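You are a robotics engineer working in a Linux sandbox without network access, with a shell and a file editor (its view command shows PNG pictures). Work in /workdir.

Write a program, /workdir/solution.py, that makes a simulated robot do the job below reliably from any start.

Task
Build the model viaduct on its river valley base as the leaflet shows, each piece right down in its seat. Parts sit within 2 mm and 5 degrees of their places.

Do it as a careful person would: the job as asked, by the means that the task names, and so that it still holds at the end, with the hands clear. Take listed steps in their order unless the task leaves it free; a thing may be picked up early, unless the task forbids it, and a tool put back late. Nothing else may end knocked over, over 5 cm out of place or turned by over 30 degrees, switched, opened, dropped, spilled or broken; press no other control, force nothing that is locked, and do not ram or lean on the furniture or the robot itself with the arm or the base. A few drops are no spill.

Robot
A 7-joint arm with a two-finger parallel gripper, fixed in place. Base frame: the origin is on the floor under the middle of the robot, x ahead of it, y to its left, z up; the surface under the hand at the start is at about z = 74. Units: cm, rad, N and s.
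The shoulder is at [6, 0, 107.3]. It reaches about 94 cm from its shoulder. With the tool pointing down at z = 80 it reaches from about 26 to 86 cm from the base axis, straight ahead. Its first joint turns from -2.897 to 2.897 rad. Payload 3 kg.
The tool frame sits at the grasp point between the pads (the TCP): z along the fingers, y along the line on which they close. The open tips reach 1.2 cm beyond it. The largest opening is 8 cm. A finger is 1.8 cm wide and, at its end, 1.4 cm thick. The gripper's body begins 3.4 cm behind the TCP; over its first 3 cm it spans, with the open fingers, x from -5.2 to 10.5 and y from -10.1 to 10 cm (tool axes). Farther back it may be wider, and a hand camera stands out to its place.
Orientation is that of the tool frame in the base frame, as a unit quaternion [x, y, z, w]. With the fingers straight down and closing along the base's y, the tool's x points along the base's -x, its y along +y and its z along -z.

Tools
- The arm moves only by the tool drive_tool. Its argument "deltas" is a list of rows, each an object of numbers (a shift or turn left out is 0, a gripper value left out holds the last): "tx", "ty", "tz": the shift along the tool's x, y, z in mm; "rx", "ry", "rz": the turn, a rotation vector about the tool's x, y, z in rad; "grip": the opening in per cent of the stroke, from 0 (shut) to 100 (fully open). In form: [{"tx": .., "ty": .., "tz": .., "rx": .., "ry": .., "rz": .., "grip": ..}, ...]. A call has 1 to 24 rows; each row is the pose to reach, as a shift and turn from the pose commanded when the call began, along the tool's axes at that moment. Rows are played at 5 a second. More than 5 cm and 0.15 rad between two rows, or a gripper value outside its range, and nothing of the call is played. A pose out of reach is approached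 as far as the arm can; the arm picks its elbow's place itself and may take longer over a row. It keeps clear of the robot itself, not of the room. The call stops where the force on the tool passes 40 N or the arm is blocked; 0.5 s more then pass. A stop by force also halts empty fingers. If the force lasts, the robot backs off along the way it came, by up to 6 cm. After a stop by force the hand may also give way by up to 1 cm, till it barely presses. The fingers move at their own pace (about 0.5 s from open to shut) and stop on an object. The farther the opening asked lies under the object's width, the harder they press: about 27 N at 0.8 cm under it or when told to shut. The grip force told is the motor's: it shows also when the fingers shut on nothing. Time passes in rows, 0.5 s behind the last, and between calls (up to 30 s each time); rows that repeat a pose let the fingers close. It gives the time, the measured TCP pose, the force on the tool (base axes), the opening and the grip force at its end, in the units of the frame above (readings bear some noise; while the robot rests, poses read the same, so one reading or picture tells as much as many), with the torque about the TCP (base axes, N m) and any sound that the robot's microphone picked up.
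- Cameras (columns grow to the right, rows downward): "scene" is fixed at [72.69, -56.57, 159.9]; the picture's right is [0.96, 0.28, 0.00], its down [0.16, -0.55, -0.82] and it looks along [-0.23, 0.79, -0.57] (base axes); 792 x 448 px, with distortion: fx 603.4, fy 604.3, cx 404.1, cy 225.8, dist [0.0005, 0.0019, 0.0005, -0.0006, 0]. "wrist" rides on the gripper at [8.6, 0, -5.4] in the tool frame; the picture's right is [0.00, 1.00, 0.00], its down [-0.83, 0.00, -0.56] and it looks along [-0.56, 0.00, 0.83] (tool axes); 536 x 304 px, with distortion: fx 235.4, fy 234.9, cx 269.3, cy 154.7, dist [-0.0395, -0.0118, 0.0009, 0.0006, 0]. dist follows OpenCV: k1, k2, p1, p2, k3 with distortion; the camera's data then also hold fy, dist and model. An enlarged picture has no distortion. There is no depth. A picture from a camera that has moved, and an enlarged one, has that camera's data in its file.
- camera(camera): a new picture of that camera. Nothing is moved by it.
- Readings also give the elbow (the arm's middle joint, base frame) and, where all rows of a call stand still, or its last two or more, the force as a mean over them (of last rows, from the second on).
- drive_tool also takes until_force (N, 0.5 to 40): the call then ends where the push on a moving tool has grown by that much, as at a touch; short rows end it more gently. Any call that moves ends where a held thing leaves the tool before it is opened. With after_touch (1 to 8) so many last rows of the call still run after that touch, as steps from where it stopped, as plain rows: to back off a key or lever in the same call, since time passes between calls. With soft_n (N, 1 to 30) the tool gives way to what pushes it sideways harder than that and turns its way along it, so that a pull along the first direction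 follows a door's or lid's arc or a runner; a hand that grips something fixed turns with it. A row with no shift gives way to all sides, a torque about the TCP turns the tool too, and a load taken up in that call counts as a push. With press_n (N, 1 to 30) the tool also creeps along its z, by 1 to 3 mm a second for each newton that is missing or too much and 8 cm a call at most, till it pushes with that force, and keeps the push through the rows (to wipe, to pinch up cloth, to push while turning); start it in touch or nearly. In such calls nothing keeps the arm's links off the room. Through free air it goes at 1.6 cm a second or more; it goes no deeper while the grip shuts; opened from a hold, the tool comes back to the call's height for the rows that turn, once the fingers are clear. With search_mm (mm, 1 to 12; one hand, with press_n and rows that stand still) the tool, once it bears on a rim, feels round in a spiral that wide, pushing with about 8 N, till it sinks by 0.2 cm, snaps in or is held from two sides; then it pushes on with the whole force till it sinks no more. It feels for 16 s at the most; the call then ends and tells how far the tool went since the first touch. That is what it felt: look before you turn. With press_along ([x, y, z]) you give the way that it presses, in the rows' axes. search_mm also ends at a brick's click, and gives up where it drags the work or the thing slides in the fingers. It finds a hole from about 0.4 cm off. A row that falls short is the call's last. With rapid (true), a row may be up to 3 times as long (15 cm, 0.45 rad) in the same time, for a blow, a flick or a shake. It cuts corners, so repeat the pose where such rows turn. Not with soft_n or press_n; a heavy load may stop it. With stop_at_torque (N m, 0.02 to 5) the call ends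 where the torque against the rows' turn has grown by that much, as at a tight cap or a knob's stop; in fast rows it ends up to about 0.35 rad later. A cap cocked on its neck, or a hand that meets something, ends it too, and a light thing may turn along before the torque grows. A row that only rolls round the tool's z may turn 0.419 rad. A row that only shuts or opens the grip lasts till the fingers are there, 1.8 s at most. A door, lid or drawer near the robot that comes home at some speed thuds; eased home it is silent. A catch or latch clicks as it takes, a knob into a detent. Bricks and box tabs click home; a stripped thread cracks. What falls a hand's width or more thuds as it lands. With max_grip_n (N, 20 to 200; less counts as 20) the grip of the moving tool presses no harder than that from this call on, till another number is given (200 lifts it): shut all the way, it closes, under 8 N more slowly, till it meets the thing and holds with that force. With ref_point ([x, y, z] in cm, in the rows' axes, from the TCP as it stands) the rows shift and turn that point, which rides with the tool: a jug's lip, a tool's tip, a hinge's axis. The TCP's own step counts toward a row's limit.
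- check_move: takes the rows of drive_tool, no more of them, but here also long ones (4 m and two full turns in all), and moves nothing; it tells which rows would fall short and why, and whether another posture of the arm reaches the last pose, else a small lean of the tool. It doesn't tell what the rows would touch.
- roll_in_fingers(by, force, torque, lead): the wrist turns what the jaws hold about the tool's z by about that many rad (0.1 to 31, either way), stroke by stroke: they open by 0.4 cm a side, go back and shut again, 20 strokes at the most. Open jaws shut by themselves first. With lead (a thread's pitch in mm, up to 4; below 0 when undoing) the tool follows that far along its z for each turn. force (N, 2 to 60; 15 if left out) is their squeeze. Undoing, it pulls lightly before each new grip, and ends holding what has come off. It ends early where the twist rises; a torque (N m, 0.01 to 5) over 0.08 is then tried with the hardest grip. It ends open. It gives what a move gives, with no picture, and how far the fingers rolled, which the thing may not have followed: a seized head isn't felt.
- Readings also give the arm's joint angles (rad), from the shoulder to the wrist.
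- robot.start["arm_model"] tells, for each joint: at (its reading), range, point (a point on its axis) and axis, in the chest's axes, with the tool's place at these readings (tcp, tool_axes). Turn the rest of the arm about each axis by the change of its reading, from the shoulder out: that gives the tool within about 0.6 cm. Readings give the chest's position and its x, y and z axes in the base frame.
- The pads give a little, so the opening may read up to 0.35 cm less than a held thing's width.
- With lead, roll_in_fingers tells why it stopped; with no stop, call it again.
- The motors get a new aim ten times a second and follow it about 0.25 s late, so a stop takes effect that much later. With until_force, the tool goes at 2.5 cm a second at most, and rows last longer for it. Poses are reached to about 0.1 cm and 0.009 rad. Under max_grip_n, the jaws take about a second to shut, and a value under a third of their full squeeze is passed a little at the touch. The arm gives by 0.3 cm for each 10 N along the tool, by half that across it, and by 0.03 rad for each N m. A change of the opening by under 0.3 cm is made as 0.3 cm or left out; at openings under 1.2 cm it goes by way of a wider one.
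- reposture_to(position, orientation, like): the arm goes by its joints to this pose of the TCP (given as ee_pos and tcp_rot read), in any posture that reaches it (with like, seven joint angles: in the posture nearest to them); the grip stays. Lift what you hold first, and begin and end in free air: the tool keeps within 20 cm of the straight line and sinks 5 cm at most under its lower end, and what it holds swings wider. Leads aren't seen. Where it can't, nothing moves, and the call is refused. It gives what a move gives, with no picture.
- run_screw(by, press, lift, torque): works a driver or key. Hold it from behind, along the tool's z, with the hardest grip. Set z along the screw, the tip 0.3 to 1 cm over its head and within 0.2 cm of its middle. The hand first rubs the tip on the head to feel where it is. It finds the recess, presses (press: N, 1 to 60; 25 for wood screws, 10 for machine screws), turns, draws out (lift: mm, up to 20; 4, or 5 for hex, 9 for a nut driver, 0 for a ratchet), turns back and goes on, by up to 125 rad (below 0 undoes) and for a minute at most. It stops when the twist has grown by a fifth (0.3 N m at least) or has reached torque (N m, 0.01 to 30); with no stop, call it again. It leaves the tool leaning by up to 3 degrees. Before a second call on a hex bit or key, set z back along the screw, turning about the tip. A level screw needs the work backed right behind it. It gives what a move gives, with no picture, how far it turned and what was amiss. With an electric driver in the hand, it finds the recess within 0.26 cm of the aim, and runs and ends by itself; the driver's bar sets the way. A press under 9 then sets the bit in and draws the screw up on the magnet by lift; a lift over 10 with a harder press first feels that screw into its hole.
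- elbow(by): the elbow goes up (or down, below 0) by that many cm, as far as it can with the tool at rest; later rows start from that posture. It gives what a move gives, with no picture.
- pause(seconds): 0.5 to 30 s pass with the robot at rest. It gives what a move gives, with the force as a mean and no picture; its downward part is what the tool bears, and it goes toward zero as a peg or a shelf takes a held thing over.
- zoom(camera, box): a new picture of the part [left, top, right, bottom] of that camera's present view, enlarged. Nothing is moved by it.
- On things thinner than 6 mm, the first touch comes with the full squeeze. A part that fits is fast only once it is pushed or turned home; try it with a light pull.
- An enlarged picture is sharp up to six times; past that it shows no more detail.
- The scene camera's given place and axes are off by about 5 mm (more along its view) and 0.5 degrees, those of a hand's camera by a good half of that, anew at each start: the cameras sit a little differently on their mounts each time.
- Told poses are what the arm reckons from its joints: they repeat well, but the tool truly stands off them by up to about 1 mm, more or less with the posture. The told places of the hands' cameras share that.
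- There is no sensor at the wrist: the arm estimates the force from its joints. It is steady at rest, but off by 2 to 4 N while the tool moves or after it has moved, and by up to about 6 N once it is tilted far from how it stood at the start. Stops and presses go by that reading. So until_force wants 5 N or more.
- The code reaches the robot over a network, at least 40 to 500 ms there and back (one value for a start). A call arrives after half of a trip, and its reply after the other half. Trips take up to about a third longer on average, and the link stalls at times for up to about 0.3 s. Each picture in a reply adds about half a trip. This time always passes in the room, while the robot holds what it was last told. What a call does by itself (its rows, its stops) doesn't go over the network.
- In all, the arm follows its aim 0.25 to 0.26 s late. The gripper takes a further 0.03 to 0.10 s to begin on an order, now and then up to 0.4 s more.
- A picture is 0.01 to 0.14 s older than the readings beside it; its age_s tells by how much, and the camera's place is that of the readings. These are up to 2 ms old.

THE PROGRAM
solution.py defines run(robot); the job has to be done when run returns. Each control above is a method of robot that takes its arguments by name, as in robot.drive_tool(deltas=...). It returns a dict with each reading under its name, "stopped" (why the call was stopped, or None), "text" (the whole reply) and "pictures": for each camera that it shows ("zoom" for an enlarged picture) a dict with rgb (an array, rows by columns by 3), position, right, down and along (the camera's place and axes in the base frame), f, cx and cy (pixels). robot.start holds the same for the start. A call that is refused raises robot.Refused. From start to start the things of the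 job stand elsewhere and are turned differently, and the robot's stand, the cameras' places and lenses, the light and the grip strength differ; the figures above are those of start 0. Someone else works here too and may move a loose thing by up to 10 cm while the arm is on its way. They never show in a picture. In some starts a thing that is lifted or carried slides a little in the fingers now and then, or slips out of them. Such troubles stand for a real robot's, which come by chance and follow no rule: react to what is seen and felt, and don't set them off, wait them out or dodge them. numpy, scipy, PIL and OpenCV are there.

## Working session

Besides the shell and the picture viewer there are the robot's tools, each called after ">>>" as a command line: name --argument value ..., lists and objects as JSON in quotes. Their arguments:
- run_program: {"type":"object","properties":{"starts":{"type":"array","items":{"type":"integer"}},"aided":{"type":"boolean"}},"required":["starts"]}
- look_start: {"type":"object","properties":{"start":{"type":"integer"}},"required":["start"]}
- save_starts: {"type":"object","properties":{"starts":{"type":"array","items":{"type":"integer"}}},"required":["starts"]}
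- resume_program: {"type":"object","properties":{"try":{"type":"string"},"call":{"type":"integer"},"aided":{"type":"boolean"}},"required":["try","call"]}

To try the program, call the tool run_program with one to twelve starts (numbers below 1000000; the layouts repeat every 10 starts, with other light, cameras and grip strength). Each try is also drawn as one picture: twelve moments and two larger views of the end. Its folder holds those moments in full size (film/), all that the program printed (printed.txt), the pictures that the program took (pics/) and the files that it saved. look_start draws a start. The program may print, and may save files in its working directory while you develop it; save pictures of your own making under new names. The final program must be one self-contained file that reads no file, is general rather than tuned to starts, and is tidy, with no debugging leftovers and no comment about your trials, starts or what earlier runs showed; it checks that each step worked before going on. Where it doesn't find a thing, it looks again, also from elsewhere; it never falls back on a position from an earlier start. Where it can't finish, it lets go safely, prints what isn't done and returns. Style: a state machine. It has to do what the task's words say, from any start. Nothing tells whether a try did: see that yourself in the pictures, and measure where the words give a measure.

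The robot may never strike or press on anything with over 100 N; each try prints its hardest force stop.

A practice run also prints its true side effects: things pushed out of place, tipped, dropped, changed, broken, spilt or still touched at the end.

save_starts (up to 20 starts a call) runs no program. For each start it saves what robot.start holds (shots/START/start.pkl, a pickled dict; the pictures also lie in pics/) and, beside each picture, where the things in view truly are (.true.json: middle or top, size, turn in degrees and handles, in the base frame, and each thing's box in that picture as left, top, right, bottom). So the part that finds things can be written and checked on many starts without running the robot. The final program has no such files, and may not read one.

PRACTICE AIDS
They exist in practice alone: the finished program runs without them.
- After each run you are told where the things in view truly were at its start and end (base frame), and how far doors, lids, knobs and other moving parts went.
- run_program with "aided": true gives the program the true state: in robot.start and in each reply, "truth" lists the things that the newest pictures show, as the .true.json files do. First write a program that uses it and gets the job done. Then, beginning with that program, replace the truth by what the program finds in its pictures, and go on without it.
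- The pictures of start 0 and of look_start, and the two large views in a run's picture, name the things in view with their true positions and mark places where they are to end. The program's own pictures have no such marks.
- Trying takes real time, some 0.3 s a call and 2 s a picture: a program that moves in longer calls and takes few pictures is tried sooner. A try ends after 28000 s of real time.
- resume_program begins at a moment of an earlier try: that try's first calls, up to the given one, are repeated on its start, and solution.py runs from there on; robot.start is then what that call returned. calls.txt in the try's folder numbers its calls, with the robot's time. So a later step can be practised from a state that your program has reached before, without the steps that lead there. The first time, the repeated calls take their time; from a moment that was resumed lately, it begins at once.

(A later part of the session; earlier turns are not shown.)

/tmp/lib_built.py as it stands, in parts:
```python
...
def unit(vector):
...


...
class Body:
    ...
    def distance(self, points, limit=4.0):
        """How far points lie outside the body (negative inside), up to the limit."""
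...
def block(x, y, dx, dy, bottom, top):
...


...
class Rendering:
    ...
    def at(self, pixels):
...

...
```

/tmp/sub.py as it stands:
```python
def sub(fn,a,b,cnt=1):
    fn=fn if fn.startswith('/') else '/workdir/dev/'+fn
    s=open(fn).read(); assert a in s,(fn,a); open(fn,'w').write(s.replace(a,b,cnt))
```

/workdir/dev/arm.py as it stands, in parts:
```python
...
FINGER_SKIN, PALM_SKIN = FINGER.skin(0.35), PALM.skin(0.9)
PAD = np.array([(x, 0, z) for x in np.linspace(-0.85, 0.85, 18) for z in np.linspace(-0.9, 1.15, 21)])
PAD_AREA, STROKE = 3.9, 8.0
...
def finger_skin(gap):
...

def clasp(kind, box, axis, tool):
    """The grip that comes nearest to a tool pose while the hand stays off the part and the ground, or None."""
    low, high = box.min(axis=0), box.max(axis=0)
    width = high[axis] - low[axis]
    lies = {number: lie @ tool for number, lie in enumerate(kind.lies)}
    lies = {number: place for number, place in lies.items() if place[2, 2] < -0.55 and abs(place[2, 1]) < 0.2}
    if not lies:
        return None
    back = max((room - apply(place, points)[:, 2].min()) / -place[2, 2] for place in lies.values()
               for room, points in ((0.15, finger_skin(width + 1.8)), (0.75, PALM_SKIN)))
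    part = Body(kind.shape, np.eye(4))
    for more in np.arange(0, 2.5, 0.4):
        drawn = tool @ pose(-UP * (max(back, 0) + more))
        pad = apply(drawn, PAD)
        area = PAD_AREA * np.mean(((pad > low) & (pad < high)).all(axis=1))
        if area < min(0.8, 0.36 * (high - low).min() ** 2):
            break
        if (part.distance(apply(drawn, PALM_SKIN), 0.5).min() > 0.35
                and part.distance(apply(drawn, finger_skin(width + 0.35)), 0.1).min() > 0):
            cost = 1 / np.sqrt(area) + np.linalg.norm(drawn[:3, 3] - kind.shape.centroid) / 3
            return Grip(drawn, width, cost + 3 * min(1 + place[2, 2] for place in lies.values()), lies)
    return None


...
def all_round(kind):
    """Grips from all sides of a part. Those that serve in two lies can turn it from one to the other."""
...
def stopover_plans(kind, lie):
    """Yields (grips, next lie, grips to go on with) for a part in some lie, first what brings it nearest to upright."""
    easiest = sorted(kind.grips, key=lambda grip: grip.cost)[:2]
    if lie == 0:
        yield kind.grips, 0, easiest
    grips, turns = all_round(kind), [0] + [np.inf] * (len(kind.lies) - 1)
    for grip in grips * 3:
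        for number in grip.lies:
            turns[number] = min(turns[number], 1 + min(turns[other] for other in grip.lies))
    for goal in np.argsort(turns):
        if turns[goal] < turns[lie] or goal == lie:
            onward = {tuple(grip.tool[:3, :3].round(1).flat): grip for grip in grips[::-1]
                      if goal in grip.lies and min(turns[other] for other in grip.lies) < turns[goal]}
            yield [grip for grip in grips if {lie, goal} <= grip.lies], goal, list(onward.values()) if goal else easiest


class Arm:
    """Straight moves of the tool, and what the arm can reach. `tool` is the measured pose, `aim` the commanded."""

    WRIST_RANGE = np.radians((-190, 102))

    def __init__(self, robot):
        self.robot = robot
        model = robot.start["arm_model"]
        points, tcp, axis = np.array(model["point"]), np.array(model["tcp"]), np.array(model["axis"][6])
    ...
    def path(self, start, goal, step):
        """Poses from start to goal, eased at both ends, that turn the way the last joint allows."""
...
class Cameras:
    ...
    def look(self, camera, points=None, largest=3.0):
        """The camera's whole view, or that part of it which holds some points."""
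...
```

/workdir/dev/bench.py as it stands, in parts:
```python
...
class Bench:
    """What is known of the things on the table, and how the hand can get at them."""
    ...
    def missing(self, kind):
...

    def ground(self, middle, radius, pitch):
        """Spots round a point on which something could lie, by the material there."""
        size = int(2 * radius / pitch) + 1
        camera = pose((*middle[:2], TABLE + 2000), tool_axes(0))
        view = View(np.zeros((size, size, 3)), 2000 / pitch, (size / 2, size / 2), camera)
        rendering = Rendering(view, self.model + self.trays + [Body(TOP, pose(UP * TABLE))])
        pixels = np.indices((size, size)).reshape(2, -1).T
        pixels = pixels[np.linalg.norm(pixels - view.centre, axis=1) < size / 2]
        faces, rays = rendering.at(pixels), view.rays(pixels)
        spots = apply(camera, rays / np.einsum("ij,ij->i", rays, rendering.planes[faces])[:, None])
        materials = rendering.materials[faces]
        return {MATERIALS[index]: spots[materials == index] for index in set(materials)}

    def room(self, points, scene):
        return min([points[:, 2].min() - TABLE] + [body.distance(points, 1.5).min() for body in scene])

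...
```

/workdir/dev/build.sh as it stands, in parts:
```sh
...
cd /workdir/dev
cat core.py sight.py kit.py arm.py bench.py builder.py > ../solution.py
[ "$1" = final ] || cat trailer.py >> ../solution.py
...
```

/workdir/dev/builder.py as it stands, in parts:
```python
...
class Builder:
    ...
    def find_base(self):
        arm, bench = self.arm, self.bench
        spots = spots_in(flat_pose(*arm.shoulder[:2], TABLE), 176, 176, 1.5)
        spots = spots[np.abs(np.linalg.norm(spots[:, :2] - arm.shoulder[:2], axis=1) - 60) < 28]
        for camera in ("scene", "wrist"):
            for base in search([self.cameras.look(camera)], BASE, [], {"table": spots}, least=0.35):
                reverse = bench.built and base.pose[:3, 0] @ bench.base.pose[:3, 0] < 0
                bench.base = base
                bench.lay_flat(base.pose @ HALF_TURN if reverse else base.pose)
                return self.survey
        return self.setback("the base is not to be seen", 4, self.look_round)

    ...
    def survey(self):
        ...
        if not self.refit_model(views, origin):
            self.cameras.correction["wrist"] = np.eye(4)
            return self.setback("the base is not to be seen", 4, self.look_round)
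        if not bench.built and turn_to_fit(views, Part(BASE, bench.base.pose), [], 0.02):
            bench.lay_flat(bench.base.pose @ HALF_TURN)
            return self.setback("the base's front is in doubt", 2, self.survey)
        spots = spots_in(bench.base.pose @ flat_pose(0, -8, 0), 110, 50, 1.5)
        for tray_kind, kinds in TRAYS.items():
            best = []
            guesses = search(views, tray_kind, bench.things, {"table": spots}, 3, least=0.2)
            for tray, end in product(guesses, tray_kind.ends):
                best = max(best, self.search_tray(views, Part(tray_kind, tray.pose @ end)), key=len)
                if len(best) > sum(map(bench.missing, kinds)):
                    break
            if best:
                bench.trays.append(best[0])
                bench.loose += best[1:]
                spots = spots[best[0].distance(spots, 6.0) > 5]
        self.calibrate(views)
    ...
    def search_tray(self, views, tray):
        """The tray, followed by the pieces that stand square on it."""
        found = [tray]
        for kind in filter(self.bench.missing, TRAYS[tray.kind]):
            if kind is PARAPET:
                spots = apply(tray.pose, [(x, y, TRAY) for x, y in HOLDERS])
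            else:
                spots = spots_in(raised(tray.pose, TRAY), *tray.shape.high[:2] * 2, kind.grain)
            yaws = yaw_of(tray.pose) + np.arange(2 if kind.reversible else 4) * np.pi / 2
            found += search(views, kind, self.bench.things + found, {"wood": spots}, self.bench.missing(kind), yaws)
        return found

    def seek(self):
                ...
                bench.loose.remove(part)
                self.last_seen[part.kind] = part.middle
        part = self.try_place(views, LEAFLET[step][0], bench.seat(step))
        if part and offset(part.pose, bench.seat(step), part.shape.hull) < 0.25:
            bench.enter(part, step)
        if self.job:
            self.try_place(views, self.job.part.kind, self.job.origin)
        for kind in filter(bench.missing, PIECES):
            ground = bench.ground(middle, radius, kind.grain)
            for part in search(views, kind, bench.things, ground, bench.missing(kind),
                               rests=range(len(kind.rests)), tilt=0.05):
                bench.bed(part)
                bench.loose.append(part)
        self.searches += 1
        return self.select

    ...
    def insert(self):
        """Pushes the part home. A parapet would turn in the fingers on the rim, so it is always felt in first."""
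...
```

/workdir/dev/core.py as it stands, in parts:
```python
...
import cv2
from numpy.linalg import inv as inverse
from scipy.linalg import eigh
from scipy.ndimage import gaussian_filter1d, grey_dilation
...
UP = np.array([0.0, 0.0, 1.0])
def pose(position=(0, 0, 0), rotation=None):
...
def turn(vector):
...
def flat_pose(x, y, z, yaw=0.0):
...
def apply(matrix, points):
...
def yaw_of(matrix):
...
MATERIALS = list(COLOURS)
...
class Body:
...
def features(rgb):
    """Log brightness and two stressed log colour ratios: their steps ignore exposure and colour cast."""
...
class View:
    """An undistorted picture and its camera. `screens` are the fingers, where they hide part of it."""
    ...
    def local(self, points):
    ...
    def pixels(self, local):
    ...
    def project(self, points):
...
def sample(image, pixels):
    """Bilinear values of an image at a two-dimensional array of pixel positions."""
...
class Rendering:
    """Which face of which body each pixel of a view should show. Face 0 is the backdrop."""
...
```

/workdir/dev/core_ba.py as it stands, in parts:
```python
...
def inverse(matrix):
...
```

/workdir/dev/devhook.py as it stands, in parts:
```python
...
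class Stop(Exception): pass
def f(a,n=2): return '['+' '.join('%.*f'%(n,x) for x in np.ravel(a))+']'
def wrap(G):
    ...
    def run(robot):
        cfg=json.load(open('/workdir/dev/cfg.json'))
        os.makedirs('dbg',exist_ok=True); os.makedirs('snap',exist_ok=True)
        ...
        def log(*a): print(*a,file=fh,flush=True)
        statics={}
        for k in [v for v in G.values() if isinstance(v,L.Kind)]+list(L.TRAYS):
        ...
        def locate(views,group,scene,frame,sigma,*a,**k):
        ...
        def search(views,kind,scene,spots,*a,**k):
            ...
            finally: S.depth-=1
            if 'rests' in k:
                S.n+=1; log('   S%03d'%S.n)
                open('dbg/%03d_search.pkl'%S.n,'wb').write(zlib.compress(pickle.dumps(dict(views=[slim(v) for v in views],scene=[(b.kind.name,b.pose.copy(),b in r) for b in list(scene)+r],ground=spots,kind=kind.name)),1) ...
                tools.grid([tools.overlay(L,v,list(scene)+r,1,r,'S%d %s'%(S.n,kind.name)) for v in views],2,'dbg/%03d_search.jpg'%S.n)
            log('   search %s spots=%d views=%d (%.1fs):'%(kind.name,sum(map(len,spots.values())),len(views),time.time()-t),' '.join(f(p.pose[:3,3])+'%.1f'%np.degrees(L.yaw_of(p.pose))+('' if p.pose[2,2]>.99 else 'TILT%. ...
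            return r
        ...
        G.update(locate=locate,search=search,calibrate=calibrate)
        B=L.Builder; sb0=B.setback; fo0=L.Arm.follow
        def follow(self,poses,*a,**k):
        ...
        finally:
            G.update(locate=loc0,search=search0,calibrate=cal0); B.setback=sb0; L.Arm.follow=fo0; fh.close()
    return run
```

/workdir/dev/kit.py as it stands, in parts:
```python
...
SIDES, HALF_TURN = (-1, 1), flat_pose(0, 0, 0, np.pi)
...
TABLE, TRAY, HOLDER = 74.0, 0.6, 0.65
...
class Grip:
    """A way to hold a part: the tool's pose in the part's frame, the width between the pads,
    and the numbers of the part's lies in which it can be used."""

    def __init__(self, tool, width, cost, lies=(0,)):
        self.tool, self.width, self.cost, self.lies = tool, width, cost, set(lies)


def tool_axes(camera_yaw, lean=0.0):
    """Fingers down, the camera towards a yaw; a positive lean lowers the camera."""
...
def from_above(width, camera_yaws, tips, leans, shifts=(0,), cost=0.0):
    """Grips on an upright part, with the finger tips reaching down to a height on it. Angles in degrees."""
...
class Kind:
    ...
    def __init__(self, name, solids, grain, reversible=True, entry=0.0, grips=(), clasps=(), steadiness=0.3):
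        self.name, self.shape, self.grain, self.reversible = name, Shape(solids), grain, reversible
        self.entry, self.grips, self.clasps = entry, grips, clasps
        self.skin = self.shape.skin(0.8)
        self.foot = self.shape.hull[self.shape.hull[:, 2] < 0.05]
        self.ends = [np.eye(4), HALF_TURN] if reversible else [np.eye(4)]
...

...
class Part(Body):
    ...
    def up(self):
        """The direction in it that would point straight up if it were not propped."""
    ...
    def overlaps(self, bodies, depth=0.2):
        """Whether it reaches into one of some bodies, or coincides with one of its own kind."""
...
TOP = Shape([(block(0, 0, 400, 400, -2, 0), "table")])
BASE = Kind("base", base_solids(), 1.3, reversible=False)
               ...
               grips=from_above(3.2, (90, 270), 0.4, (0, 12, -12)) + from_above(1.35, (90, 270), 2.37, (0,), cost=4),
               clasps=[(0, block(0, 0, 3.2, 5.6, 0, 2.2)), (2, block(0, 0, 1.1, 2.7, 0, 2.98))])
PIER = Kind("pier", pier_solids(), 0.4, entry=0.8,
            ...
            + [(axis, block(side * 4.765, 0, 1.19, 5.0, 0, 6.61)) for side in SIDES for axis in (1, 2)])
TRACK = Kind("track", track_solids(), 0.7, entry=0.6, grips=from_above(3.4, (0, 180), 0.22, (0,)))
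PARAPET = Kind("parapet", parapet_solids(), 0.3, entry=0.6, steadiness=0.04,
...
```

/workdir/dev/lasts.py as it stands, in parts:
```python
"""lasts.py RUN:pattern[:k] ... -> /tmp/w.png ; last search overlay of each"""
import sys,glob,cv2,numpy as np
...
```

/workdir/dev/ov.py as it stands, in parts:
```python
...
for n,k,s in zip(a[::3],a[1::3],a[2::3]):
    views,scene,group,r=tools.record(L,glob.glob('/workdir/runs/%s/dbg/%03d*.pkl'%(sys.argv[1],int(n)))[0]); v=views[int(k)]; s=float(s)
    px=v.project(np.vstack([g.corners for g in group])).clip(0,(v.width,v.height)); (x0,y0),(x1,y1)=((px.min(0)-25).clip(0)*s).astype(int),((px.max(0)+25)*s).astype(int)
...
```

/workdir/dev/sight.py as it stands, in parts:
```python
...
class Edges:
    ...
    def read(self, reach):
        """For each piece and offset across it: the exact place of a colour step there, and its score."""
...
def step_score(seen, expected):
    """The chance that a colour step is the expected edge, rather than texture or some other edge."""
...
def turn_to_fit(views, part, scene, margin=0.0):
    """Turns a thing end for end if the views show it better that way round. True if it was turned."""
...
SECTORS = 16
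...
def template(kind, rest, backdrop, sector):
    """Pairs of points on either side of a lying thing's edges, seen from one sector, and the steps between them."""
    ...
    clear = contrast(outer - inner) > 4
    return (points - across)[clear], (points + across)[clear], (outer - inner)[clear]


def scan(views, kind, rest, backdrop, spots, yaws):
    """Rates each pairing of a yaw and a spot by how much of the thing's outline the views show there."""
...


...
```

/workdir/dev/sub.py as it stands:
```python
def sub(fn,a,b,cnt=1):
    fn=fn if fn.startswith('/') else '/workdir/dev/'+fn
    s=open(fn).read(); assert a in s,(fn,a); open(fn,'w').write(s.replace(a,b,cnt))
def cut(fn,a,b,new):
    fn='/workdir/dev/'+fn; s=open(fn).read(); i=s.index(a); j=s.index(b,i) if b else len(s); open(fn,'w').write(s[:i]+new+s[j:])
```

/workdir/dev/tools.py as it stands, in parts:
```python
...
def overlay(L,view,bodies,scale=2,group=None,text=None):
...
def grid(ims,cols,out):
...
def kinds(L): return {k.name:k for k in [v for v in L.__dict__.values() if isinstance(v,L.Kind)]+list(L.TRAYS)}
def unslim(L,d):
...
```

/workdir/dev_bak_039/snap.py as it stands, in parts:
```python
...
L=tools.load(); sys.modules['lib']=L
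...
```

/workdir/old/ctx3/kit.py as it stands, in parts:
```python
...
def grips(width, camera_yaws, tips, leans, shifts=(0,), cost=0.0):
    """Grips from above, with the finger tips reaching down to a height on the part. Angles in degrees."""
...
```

```bash
cd /workdir; python3 - <<'E'
import sys; sys.path.insert(0,'dev')
from sub import sub,cut
cut('sight.py','def scan(views',None,'''def scan(views, images, kind, rest, backdrop, frames):
    """Rates frames in which a thing may lie by how much of its outline the views' blurred features show there."""
    total, weight = np.zeros((2, len(frames)))
    for view, image in zip(views, images):
        spots = frames[:, :3, 3]
        shown = np.flatnonzero(view.inside(view.project(spots), -20) & (view.local(spots)[:, 2] > 5))
        placed = (inverse(view.pose)[:3] @ frames[shown]).astype(np.float32)
        x, y, z = -np.einsum("nij,ni->jn", placed[..., :3], placed[..., 3])
        band = (np.arctan2(z - kind.rests[rest][2, 3], np.hypot(x, y)) / (np.pi / 12)).astype(int).clip(0, 5)
        sectors = band * SECTORS + np.round(np.arctan2(y, x) * SECTORS / 2 / np.pi).astype(int) % SECTORS
        for sector in np.unique(sectors):
            *sides, expected = template(kind, rest, backdrop, int(sector))
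            if len(expected) < 6:
                continue
            members = sectors == sector
            inner, outer = (view.pixels((placed[members] @ side).transpose(0, 2, 1)) for side in sides)
            seen = view.inside(inner, 2)
            scores = step_score(sample(image, outer) - sample(image, inner), expected) * seen
            total[shown[members]] += scores.mean(axis=1)
            weight[shown[members]] += seen.mean(axis=1)
    return total / np.maximum(weight + 0.3, 1.0)


def spots_in(frame, length, width, pitch):
    """A grid over a rectangle about a frame's origin."""
    x, y = (np.linspace(-size / 2, size / 2, int(size / pitch) + 1) for size in (length, width))
    return apply(frame, np.stack(np.meshgrid(x, y, 0.0), axis=-1).reshape(-1, 3))


def all_yaws(kind, rest=0):
    full = np.pi if kind.reversible and rest == 0 else 2 * np.pi
    return np.linspace(0, full, int(full / kind.turn_grain) + 1, endpoint=False)


def upright_at(backdrop, spots, yaws):
    """Yields (rest, backdrop, frames) for a thing that stands upright at some spots, a yaw at a time."""
    for yaw in yaws:
        frames = np.tile(flat_pose(0, 0, 0, yaw), (len(spots), 1, 1))
        frames[:, :3, 3] = spots
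        yield 0, backdrop, frames


@lru_cache(maxsize=None)
def undersides(kind, rest):
    """Tilts of a lying thing, and for each the points with which it may touch what is under it."""
    skin = apply(kind.rests[rest], kind.skin)
    skin[:, :2] -= 0.35 * skin[:, :2] / np.abs(skin[:, :2]).max(axis=0)
    steepest = np.minimum(0.5, 3.5 / np.abs(skin[:, 1::-1]).max(axis=0))
    tilts = [turn(np.r_[steepest * shares, 0]) for shares in product(np.linspace(-1, 1, 9), repeat=2)
             if np.hypot(*shares) < 1.1]
    lowest = []
    for tilt in tilts:
        points = skin @ tilt.T
        points = points[np.argsort(points[:, 2])]
        lowest.append(points[np.unique(np.round(points[:, :2] / 0.6), axis=0, return_index=True)[1]])
    return np.array(tilts), lowest


def fallen_at(kind, backdrop, spots, relief):
    """Yields (rest, backdrop, frames) for a thing that has come down on some spots, tilted to lie as low as it can.

    `relief` holds square maps of the heights round the spots, at the pitch of the thing's grain."""
    middle = len(relief) // 2
    for rest in range(len(kind.rests)):
        tilts, lowest = undersides(kind, rest)
        for _, _, frames in upright_at(backdrop, spots, all_yaws(kind, rest)):
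            heights = []
            for points in lowest:
                x, y = (np.round(frames[0, :2, :3] @ points.T / kind.grain).astype(int) + middle).clip(0, 2 * middle)
                heights.append((relief[x, y] - points[:, 2:].astype(np.float32)).max(axis=0))
            frames[:, :3, :3] = (frames[0, :3, :3] @ tilts)[np.argmin(heights, axis=0)]
            frames[:, 2, 3] = np.min(heights, axis=0)
            yield rest, backdrop, frames


def best_guesses(views, kind, places, count):
    """Yields (score, frame, part) for the likeliest of some places, leaving out those that resemble a better one."""
    images, rated, given = [], [], []
    for rest, backdrop, frames in places:
        for view in views[len(images):]:
            blur = 0.35 * kind.grain * view.f / np.median(np.linalg.norm(view.local(frames[:, :3, 3]), axis=1))
            images.append(cv2.GaussianBlur(features(view.rgb).astype(np.float32), (0, 0), max(blur, 0.5)))
        scores = scan(views, images, kind, rest, backdrop, frames)
        for _ in range(3 * count + 4):
            best = scores.argmax()
            if scores[best] > 0.12:
                rated.append((scores[best] + 0.06 * (rest == 0), rest, frames[best].copy()))
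            scores[np.linalg.norm(frames[:, :3, 3] - frames[best, :3, 3], axis=1) < 4 * kind.grain] = 0
    for score, rest, frame in sorted(rated, key=lambda entry: -entry[0]):
        if not any(rest == other and np.linalg.norm((frame - better)[:3, 3]) < 4 * kind.grain
                   and frame[:3, 0] @ better[:3, 0] > np.cos(4 * kind.turn_grain) for other, better in given):
            given.append((rest, frame))
            yield score, frame, Part(kind, frame @ kind.rests[rest])


def search(views, kind, scene, places, count=1, tilt=0.0, least=0.45):
    """Finds up to `count` things of a kind that lie clear of the known ones, at some places or tilted a little more."""
    guesses = (guess for guess in best_guesses(views, kind, places, count)
               if not guess[2].overlaps(scene, 0.2 + 8 * tilt))
    slack = 0.6 * kind.grain
    sigma = np.array([max(slack, kind.shape.radius / 14), slack, 0.04 + 3 * tilt, tilt, tilt, 0.7 * kind.turn_grain])
    fitted = [(score + locate(views, [part], scene, frame, sigma), frame, part)
              for score, frame, part in islice(guesses, 3 * count + (18 if tilt else 6))]
    found = []
    for rating, frame, part in sorted(fitted, key=lambda entry: -entry[0]):
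        if len(found) < count and rating > least and not part.overlaps(scene + found):
            if locate(views, [part], scene + found, frame, sigma / 2.5) > least:
                if not kind.reversible:
                    turn_to_fit(views, part, scene + found)
                found.append(part)
    return found
''')
sub('sight.py','''    return (points - across)[clear], (points + across)[clear], (outer - inner)[clear]
''','''    sides = (np.insert(points + side * across, 3, 1, axis=1)[clear].T.astype(np.float32) for side in SIDES)
    return *sides, (outer - inner)[clear]
''')
sub('kit.py','''        self.entry, self.grips, self.clasps = entry, grips, clasps
''','''        self.entry, self.grips, self.clasps = entry, grips, clasps
        self.turn_grain = 1.2 * grain / self.shape.radius
''')
cut('bench.py','    def ground(self','    def room(','''    def from_the_top(self, bodies, middle, cells, pitch):
        """Square maps, indexed by x and y, of the uppermost points round a middle and of their materials."""
        size = 2 * cells + 1
        camera = pose((*middle[:2], TABLE + 2000), tool_axes(np.pi / 2))
        view = View(np.zeros((size, size, 3)), 2000 / pitch, (cells, cells), camera)
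        rendering = Rendering(view, bodies + [Body(TOP, pose(UP * TABLE))])
        rays = view.rays(np.indices((size, size))[::-1].transpose(1, 2, 0))
        points = apply(camera, rays / (rays * rendering.planes[rendering.labels]).sum(axis=2, keepdims=True))
        return points, rendering.materials[rendering.labels]

    def places_to_fall(self, kind, middle, radius):
        """Yields the places, as `fallen_at` does, at which a thing could have come to rest round a point."""
        near, far = int(kind.shape.radius / kind.grain) + 2, int(radius / kind.grain)
        spots, materials = self.from_the_top(self.model + self.trays, middle, far, kind.grain)
        heights = self.from_the_top(self.things, middle, far + near, kind.grain)[0][..., 2].astype(np.float32)
        around = sliding_window_view(heights, (2 * near + 1, 2 * near + 1))
        inside = np.linalg.norm(np.indices(materials.shape) - far, axis=0) <= far
        for material in np.unique(materials[inside]):
            cells = np.argwhere(inside & (materials == material))
            for x, y in (some.T for some in np.array_split(cells, len(cells) // 4000 + 1)):
                relief, level = around[x, y].transpose(1, 2, 0).copy(), spots[x, y, 2].astype(np.float32)
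                # What towers over a spot is taken to stand beside the thing, or to span it.
                relief = np.where(relief < level + 4.5, relief, level)
                yield from fallen_at(kind, MATERIALS[material], spots[x, y], relief)

''')
sub('core.py','from numpy.linalg import inv as inverse\n','from numpy.lib.stride_tricks import sliding_window_view\nfrom numpy.linalg import inv as inverse\n')
sub('builder.py','''            for base in search([self.cameras.look(camera)], BASE, [], {"table": spots}, least=0.35):
''','''            places = upright_at("table", spots, all_yaws(BASE))
            for base in search([self.cameras.look(camera)], BASE, [], places, least=0.35):
''')
sub('builder.py','''            best = []
            guesses = search(views, tray_kind, bench.things, {"table": spots}, 3, least=0.2)
''','''            best, places = [], upright_at("table", spots, all_yaws(tray_kind))
            guesses = search(views, tray_kind, bench.things, places, 3, least=0.2)
''')
sub('builder.py','''            yaws = yaw_of(tray.pose) + np.arange(2 if kind.reversible else 4) * np.pi / 2
            found += search(views, kind, self.bench.things + found, {"wood": spots}, self.bench.missing(kind), yaws)
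''','''            places = upright_at("wood", spots, yaw_of(tray.pose) + np.arange(2 if kind.reversible else 4) * np.pi / 2)
            found += search(views, kind, self.bench.things + found, places, self.bench.missing(kind))
''')
sub('builder.py','''            ground = bench.ground(middle, radius, kind.grain)
            for part in search(views, kind, bench.things, ground, bench.missing(kind),
                               rests=range(len(kind.rests)), tilt=0.05):
''','''            places = bench.places_to_fall(kind, middle, radius)
            for part in search(views, kind, bench.things, places, bench.missing(kind), tilt=0.05):
''')
sub('devhook.py',"if 'rests' in k:","if 'tilt' in k:")
sub('devhook.py',"ground=spots,","ground=S.ground,")
sub('devhook.py',"log('   search %s spots=%d views=%d (%.1fs):'%(kind.name,sum(map(len,spots.values())),","log('   search %s spots=%d views=%d (%.1fs):'%(kind.name,0,")
sub('devhook.py',"        B=L.Builder; sb0","""        pf0=L.Bench.places_to_fall
        def pf(self,kind,middle,radius):
            S.ground=(middle,radius); return pf0(self,kind,middle,radius)
        L.Bench.places_to_fall=pf
        B=L.Builder; sb0""")
sub('devhook.py',"L.Arm.follow=fo0;","L.Arm.follow=fo0; L.Bench.places_to_fall=pf0;")
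E
cat > dev/rs.py <<'E'
"""rs.py RUN:k ... re-run recorded searches offline"""
import sys,glob,time,pickle,zlib; sys.path.insert(0,'/workdir/dev')
from snap import *
K=tools.kinds(L); ims=[]
for a in sys.argv[1:]:
    run,n=a.split(':'); p=glob.glob('/workdir/runs/%s/dbg/%03d_search.pkl'%(run,int(n)))[0]
    r=pickle.loads(zlib.decompress(open(p,'rb').read())); views=[tools.unslim(L,v) for v in r['views']]
    scene=[L.Part(K[n],p) for n,p,g in r['scene'] if not g]; kind=K[r['kind']]
    B=L.Bench(None); B.base=scene[0]; B.trays=[s for s in scene if s.kind in L.TRAYS]; i=scene.index(B.trays[0]); B.built=dict(enumerate(scene[1:i])); B.loose=scene[i+len(B.trays):]
    g=r['ground']
    if isinstance(g,dict):
        sp=np.vstack(list(g.values())); g=((sp.min(0)+sp.max(0))/2,np.ptp(sp[:,0])/2)
    t=time.time(); res=L.search(views,kind,scene,B.places_to_fall(kind,*g),1,tilt=0.05)
    print(a,kind.name,f(g[0],0),'r%.0f %.0fs'%(g[1],time.time()-t),'was',[f(p[:3,3],1) for n,p,x in r['scene'] if x],'now',[(f(p.middle,1),p.lie,'%.0f'%np.degrees(np.arccos(min(1,p.up[2]))),'q%.2f'%L.locate(views,[p],scene,p.pose,np.full(6,.001))) for p in res],flush=True)
    ims+=[tools.overlay(L,v,scene+res,1,res,a) for v in views[:3]]
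tools.grid(ims,3,'/tmp/w.png')
E
for s in 100 101 102 104 107 108 109 110 111; do echo $s $(grep -A1 "^   S[0-9]" runs/040_start$s/log.txt | grep -v "^--" | paste - - | awk '{print $1":"$3}' | tr '\n' ' '); done
python3 dev/rs.py 040_start111:22
```

```text
100 S025:pier S035:pier S255:parapet S262:parapet S268:parapet S277:parapet S340:parapet
101 S131:track S141:track S149:track S158:track S168:track S179:track S191:track S202:track S213:track S224:track S236:track S259:track
102 S047:pier S106:arch S114:arch S115:parapet S138:parapet S145:parapet S159:parapet S211:parapet S231:track S232:parapet S238:parapet S250:parapet
104 S117:arch S118:parapet S127:arch S128:parapet S135:arch S136:parapet S150:arch S151:parapet
107 S018:pier S029:pier
108 S035:pier S083:abutment S091:abutment S097:abutment S107:abutment
109 S109:arch S126:arch S138:arch
110 S090:arch S104:arch S105:parapet S112:arch S113:parapet S124:arch S125:parapet S144:arch S145:parapet S151:arch S152:parapet S158:arch S159:parapet S172:arch S173:parapet
111 S022:pier S040:pier S041:parapet S052:pier S063:pier
040_start111:22 pier footing [46 45 112] r14 17s was [] now [('[47.5 37.5 79.0]', 0, '5', 'q0.61')]
```

```bash
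cd /workdir; (python3 dev/rs.py 040_start101:131 040_start102:231 040_start107:18 040_start107:29 040_start100:255 040_start100:262 > /tmp/a.txt 2>&1; cp /tmp/w.png /tmp/w1.png) & python3 dev/rs.py 040_start104:117 040_start104:127 040_start110:90 040_start110:104 ; wait; cat /tmp/a.txt; python3 dev/lasts.py 040_start104:0:0 040_start104:0:1 040_start110:0:0 040_start110:0:1
```

```text
040_start104:117 arch [22 72 160] r14 40s was [] now []
040_start104:127 arch [22 72 183] r22 66s was [] now [('[28.7 55.0 78.8]', 3, '20', 'q0.67')]
040_start110:90 arch [36 69 382] r14 33s was [] now []
040_start110:104 arch [36 69 373] r22 71s was [] now []
040_start101:131 track [44 58 214] r14 35s was [] now []
040_start102:231 track [38 42 160] r21 33s was ['[29.6 41.9 74.5]'] now [('[29.6 41.9 75.2]', 0, '1', 'q0.48')]
040_start107:18 pier footing [46 52 76] r14 18s was [] now []
040_start107:29 pier footing [46 52 129] r22 26s was ['[43.9 48.2 76.7]'] now [('[43.3 47.5 75.5]', 2, '1', 'q0.60')]
040_start100:255 parapet [38 63 159] r14 30s was [] now [('[37.4 59.4 77.3]', 0, '1', 'q0.59')]
040_start100:262 parapet [38 63 160] r22 51s was [] now []
```

```bash
cd /workdir; cat > dev/sv2.py <<'E'
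"""sv2.py RUN:n:view[:x,y,z,halfwidth_px] ... -> /tmp/w.png raw search views"""
import sys,glob,pickle,zlib; sys.path.insert(0,'/workdir/dev')
from snap import *
import cv2
ims=[]
for a in sys.argv[1:]:
    run,n,vs,*at=a.split(':'); p=glob.glob('/workdir/runs/%s/dbg/%03d*.pkl'%(run,int(n)))[0]
    r=pickle.loads(zlib.decompress(open(p,'rb').read()))
    for v in vs:
        v=tools.unslim(L,r['views'][int(v)]); im=v.rgb.astype(np.uint8)
        if at:
            *c,h=map(float,at[0].split(',')); x,y=v.project(np.array(c)); s=160/h
            im=cv2.warpAffine(im,np.array([[s,0,160-s*x],[0,s,160-s*y]]),(320,320),flags=cv2.INTER_CUBIC)
        cv2.putText(im,run[-3:]+':'+n,(4,14),0,.5,(255,255,0),1); ims.append(im)
tools.grid(ims,4 if at else 2,'/tmp/w.png')
E
python3 dev/sv2.py 040_start110:104:0123:28.3,54.4,78.6,90 040_start101:141:0123:42.6,56.3,78.2,200 040_start100:262:0123:37.2,59.7,77.3,80
```

```text
(no output)
```

View /tmp/w.png

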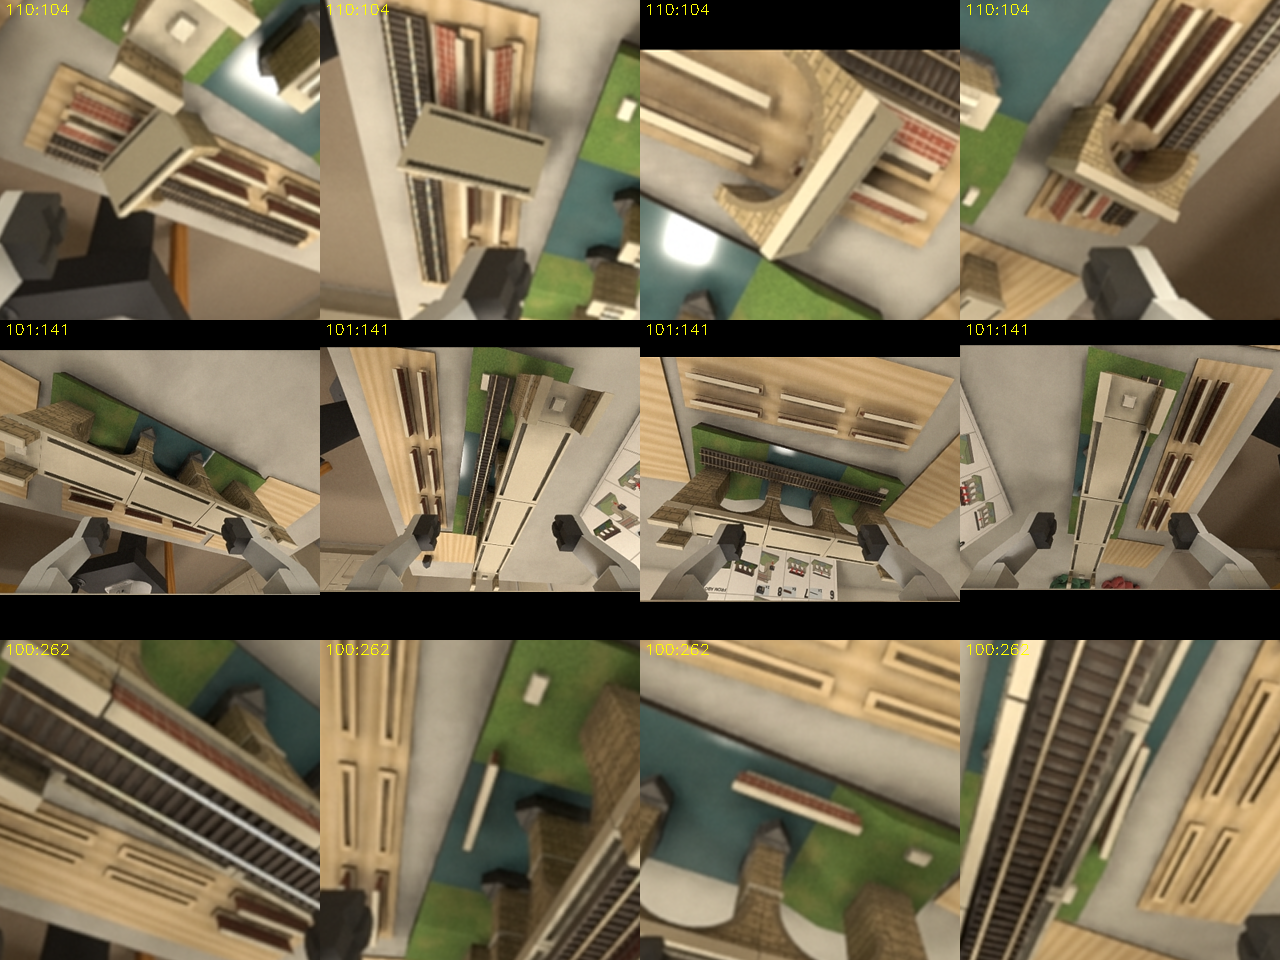

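```bash
cd /workdir; python3 - <<'E'
import sys; sys.path.insert(0,'dev')
from sub import sub,cut
cut('arm.py','def clasp(kind','@lru_cache','''def sinking(tool, width):
    """By how much a hand that is open round a width comes too near to level ground at height zero."""
    return max(room - apply(tool, points)[:, 2].min()
               for room, points in ((0.15, finger_skin(width + 1.8)), (0.75, PALM_SKIN)))


def tipping(kind, lie, tool, width):
    """The least tilt, as a motion of a held part, that brings the hand off the ground and from which the part falls
    back into a lie; or None."""
    fingers, corners = (lie @ tool)[:3, 2], apply(lie, kind.shape.hull)
    ahead = unit(fingers * (1, 1, 0))
    sole = corners[corners[:, 2] < 0.05]
    hinge = sole[(sole @ ahead).argmax()]
    for angle in (0.15, 0.3, 0.45) if abs((lie @ tool)[2, 1]) < 0.1 else ():
        tipped = pose(hinge, turn(np.cross(UP, ahead) * angle)) @ pose(-hinge) @ lie
        if unit(apply(tipped, kind.shape.centroid) - hinge) @ ahead > -0.15:
            break
        hand = tipped @ tool
        if hand[2, 2] < -0.65 and sinking(hand, width) < apply(tipped, kind.shape.hull)[:, 2].min():
            clear = Body(kind.shape, lie).distance(apply(hand, PALM_SKIN), 0.5).min() > 0.25
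            return inverse(lie) @ tipped if clear else None
    return None


def clasp(kind, box, axis, tool):
    """The grip near a tool pose that serves in the most lies with the hand off the part and the ground, or None."""
    low, high = box.min(axis=0), box.max(axis=0)
    width, part = high[axis] - low[axis], Body(kind.shape, np.eye(4))
    hands = {number: lie @ tool for number, lie in enumerate(kind.lies)}
    backs = {number: max(0.0, sinking(hand, width) / -hand[2, 2]) for number, hand in hands.items()
             if hand[2, 2] < -0.55 and abs(hand[2, 1]) < 0.2}
    for back, more in product(sorted(set(backs.values()), reverse=True), np.arange(0, 2.5, 0.4)):
        drawn = tool @ pose(-UP * (back + more))
        pad = apply(drawn, PAD)
        area = PAD_AREA * np.mean(((pad > low) & (pad < high)).all(axis=1))
        if (area > min(0.8, 0.36 * (high - low).min() ** 2)
                and part.distance(apply(drawn, PALM_SKIN), 0.5).min() > 0.35
                and part.distance(apply(drawn, finger_skin(width + 0.35)), 0.1).min() > 0):
            lies = [number for number in backs if backs[number] <= back + more]
            cost = 1 / np.sqrt(area) + np.linalg.norm(drawn[:3, 3] - kind.shape.centroid) / 3
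            grip = Grip(drawn, width, cost + 3 * min(1 + hands[number][2, 2] for number in lies), lies)
            for number in set(hands) - grip.lies:
                tilt = tipping(kind, kind.lies[number], drawn, width)
                if tilt is not None:
                    grip.tilts[number] = tilt
            return grip
    return None


''')
cut('arm.py','    for grip in grips * 3:','class Arm','''    for grip in grips * 3:
        for number in grip.lies:
            turns[number] = min(turns[number], 1 + min(turns[other] for other in grip.tilts))
    for goal in np.argsort(turns):
        if turns[goal] < turns[lie] or goal == lie:
            onward = {tuple(grip.tool[:3, :3].round(1).flat): grip for grip in grips[::-1]
                      if goal in grip.lies and min(turns[other] for other in grip.tilts) < turns[goal]}
            serving = [grip for grip in grips if lie in grip.lies and goal in grip.tilts]
            for level in (True, False):
                chosen = [grip for grip in serving if (goal in grip.lies) == level]
                yield chosen, goal, list(onward.values()) if goal else easiest


''')
sub('kit.py','''    """A way to hold a part: the tool's pose in the part's frame, the width between the pads,
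    and the numbers of the part's lies in which it can be used."""
''','''    """A way to hold a part: the tool's pose in the part's frame and the width between the pads.

    `lies` numbers those of the part's lies from which it can be taken so. `tilts` tells for each lie in which it can
    be left how it has to be tilted out of that lie as it is let go."""
''')
sub('kit.py','''cost, set(lies)
''','''cost, set(lies)
        self.tilts = {number: np.eye(4) for number in lies}
''')
sub('kit.py','''(2, block(0, 0, 1.1, 2.7, 0, 2.98))])''','''(1, block(0, 0, 1.35, 2.96, 2.2, 2.9)),
                       (2, block(0, 0, 1.1, 2.7, 0, 2.98))])''')
sub('kit.py','''from_above(3.4, (0, 180), 0.22, (0,)))''','''from_above(3.4, (0, 180), 0.22, (0,), (0, 7, -7)))''')
E
cat > /tmp/t.py <<'E'
import sys,time; sys.path.insert(0,'/workdir/dev')
from snap import *
from collections import Counter
for k in L.PIECES:
    t=time.time(); G=L.all_round(k); print(k.name,len(G),'%.1fs'%(time.time()-t),' '.join('%d%s'%(i,f(l[2,:3],1)) for i,l in enumerate(k.lies)),'rests',len(k.rests))
    for i in range(len(k.lies)):
        c=Counter((j,j in g.lies) for g in G if i in g.lies for j in g.tilts)
        print('   ',i,' '.join('%d%s:%d'%(j,'' if e else 't',n) for (j,e),n in sorted(c.items())))
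E
python3 /tmp/t.py
```

```text
pier footing 202 0.2s 0[0.0 0.0 1.0] 1[1.0 0.0 0.0] 2[0.6 0.0 -0.8] 3[-0.6 0.0 -0.8] 4[-1.0 0.0 0.0] rests 3
    0 0:122
    1 1:40
    2 
    3 
    4 4:40
pier 680 0.6s 0[0.0 0.0 1.0] 1[1.0 0.0 0.0] 2[0.0 1.0 0.0] 3[0.0 -1.0 0.0] 4[-1.0 0.0 0.0] rests 3
    0 0:266 1t:29 1:18 2t:21 2:31 3t:21 3:31 4t:29 4:18
    1 0t:5 0:18 1:118
    2 0t:20 0:31 2:138
    3 0t:20 0:31 3:138
    4 0t:5 0:18 4:118
abutment 330 1.1s 0[0.0 0.0 1.0] 1[1.0 0.0 -0.1] 2[0.0 1.0 0.0] 3[0.0 -1.0 0.0] 4[-1.0 0.0 0.0] rests 5
    0 0:117 1:16 2t:2 2:26 3t:2 3:26 4t:8 4:20
    1 0:16 1:86
    2 0:26 2:74
    3 0:26 3:74
    4 0:20 4:67
arch 472 1.0s 0[0.0 0.0 1.0] 1[1.0 0.0 0.0] 2[0.0 1.0 0.1] 3[-0.0 0.0 -1.0] 4[0.0 -1.0 0.1] 5[-1.0 0.0 0.0] rests 4
    0 0:114 1t:7 1:31 5t:7 5:31
    1 0t:14 0:31 1:143 2t:12 2:12 3t:14 3:15 4t:12 4:12
    2 1t:2 1:12 2:68 5t:2 5:12
    3 1t:3 1:15 3:76 5t:3 5:15
    4 1t:2 1:12 4:68 5t:2 5:12
    5 0t:14 0:31 2t:12 2:12 3t:14 3:15 4t:12 4:12 5:143
track 0 0.0s 0[0.0 0.0 1.0] 1[-0.0 0.0 -1.0] rests 2
    0 
    1 
parapet 812 0.9s 0[0.0 0.0 1.0] 1[1.0 0.0 0.0] 2[0.0 1.0 0.0] 3[-0.0 0.0 -1.0] 4[0.0 -1.0 0.0] 5[-1.0 0.0 0.0] rests 2
    0 0:196 1:43 5:43
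    1 0t:46 0:43 1:263 2t:22 2:5 3t:48 3:41 4t:22 4:5
    2 1:5 2:44 5:5
    3 1:41 3:190 5:41
    4 1:5 4:44 5:5
    5 0t:46 0:43 2t:22 2:5 3t:48 3:41 4t:22 4:5 5:263
hut 754 0.7s 0[0.0 0.0 1.0] 1[1.0 0.0 0.0] 2[0.0 1.0 0.0] 3[0.0 0.5 -0.9] 4[0.0 -0.5 -0.9] 5[0.0 -1.0 0.0] 6[-1.0 0.0 0.0] rests 7
    0 0:226 1t:21 1:15 2t:27 2:6 5t:25 5:7 6t:21 6:15
    1 0t:28 0:15 1:118
    2 0t:29 0:6 2:110 3:40
    3 2t:22 2:40 3:115 4t:7 4:36
    4 3t:7 3:36 4:115 5t:21 5:39
    5 0t:28 0:7 4:39 5:110
    6 0t:28 0:15 6:118
```

```bash
cd /workdir; ls; ls dev; wc -l dev/core.py dev/sight.py dev/kit.py dev/arm.py dev/bench.py dev/builder.py; cat dev/cfg.json; cat dev/build.sh; cat dev/cfg.sh
```

```text
__pycache__
dev
dev_bak_030
dev_bak_039
mont.py
old
pics
runs
shots
solution.py
start0
__pycache__
arm.py
ba.py
ba_state.pkl
bench.py
build.sh
builder.py
cfg.json
cfg.sh
core.py
core_ba.py
devhook.py
dims.json
from.sh
hk_cling.py
hk_dip.py
hk_drop.py
hk_rub.py
hk_scatter.py
hk_stress.py
hk_touch.py
hk_tray.py
kit.py
lasts.py
layouts.py
lg.py
mv.py
ortho.py
ov.py
pmodel.py
q.py
rs.py
rv.py
sh.sh
sight.py
slides.py
snap.py
sub.py
sv.py
sv2.py
tools.py
trailer.py
wire.py
   290 dev/core.py
   376 dev/sight.py
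   214 dev/kit.py
   293 dev/arm.py
   241 dev/bench.py
   620 dev/builder.py
  2034 total
{"hook":"hk_stress","count":3,"stop_stuck":1,"steps":[0,1,2,3,4,5,6,7,8,9,10,13,16],"overlay":0,"record":1,"joints":1,"max_setbacks":14}
#!/bin/sh
# build.sh dev|final
cd /workdir/dev
cat core.py sight.py kit.py arm.py bench.py builder.py > ../solution.py
[ "$1" = final ] || cat trailer.py >> ../solution.py
python3 -m py_compile ../solution.py && wc -l ../solution.py
#!/bin/sh
# cfg.sh [RUN SNAP] [extra json]
if [ $# -ge 2 ]; then R="\"resume\":\"$(ls /workdir/runs/$1/snap/$(printf %04d $2)_*.pkl | head -1)\","; X=$3; else R=""; X=$1; fi
echo "{${R}${X:+$X,}\"overlay\":0,\"record\":1,\"joints\":1,\"max_setbacks\":14}" > /workdir/dev/cfg.json; cat /workdir/dev/cfg.json; sh /workdir/dev/build.sh dev
```

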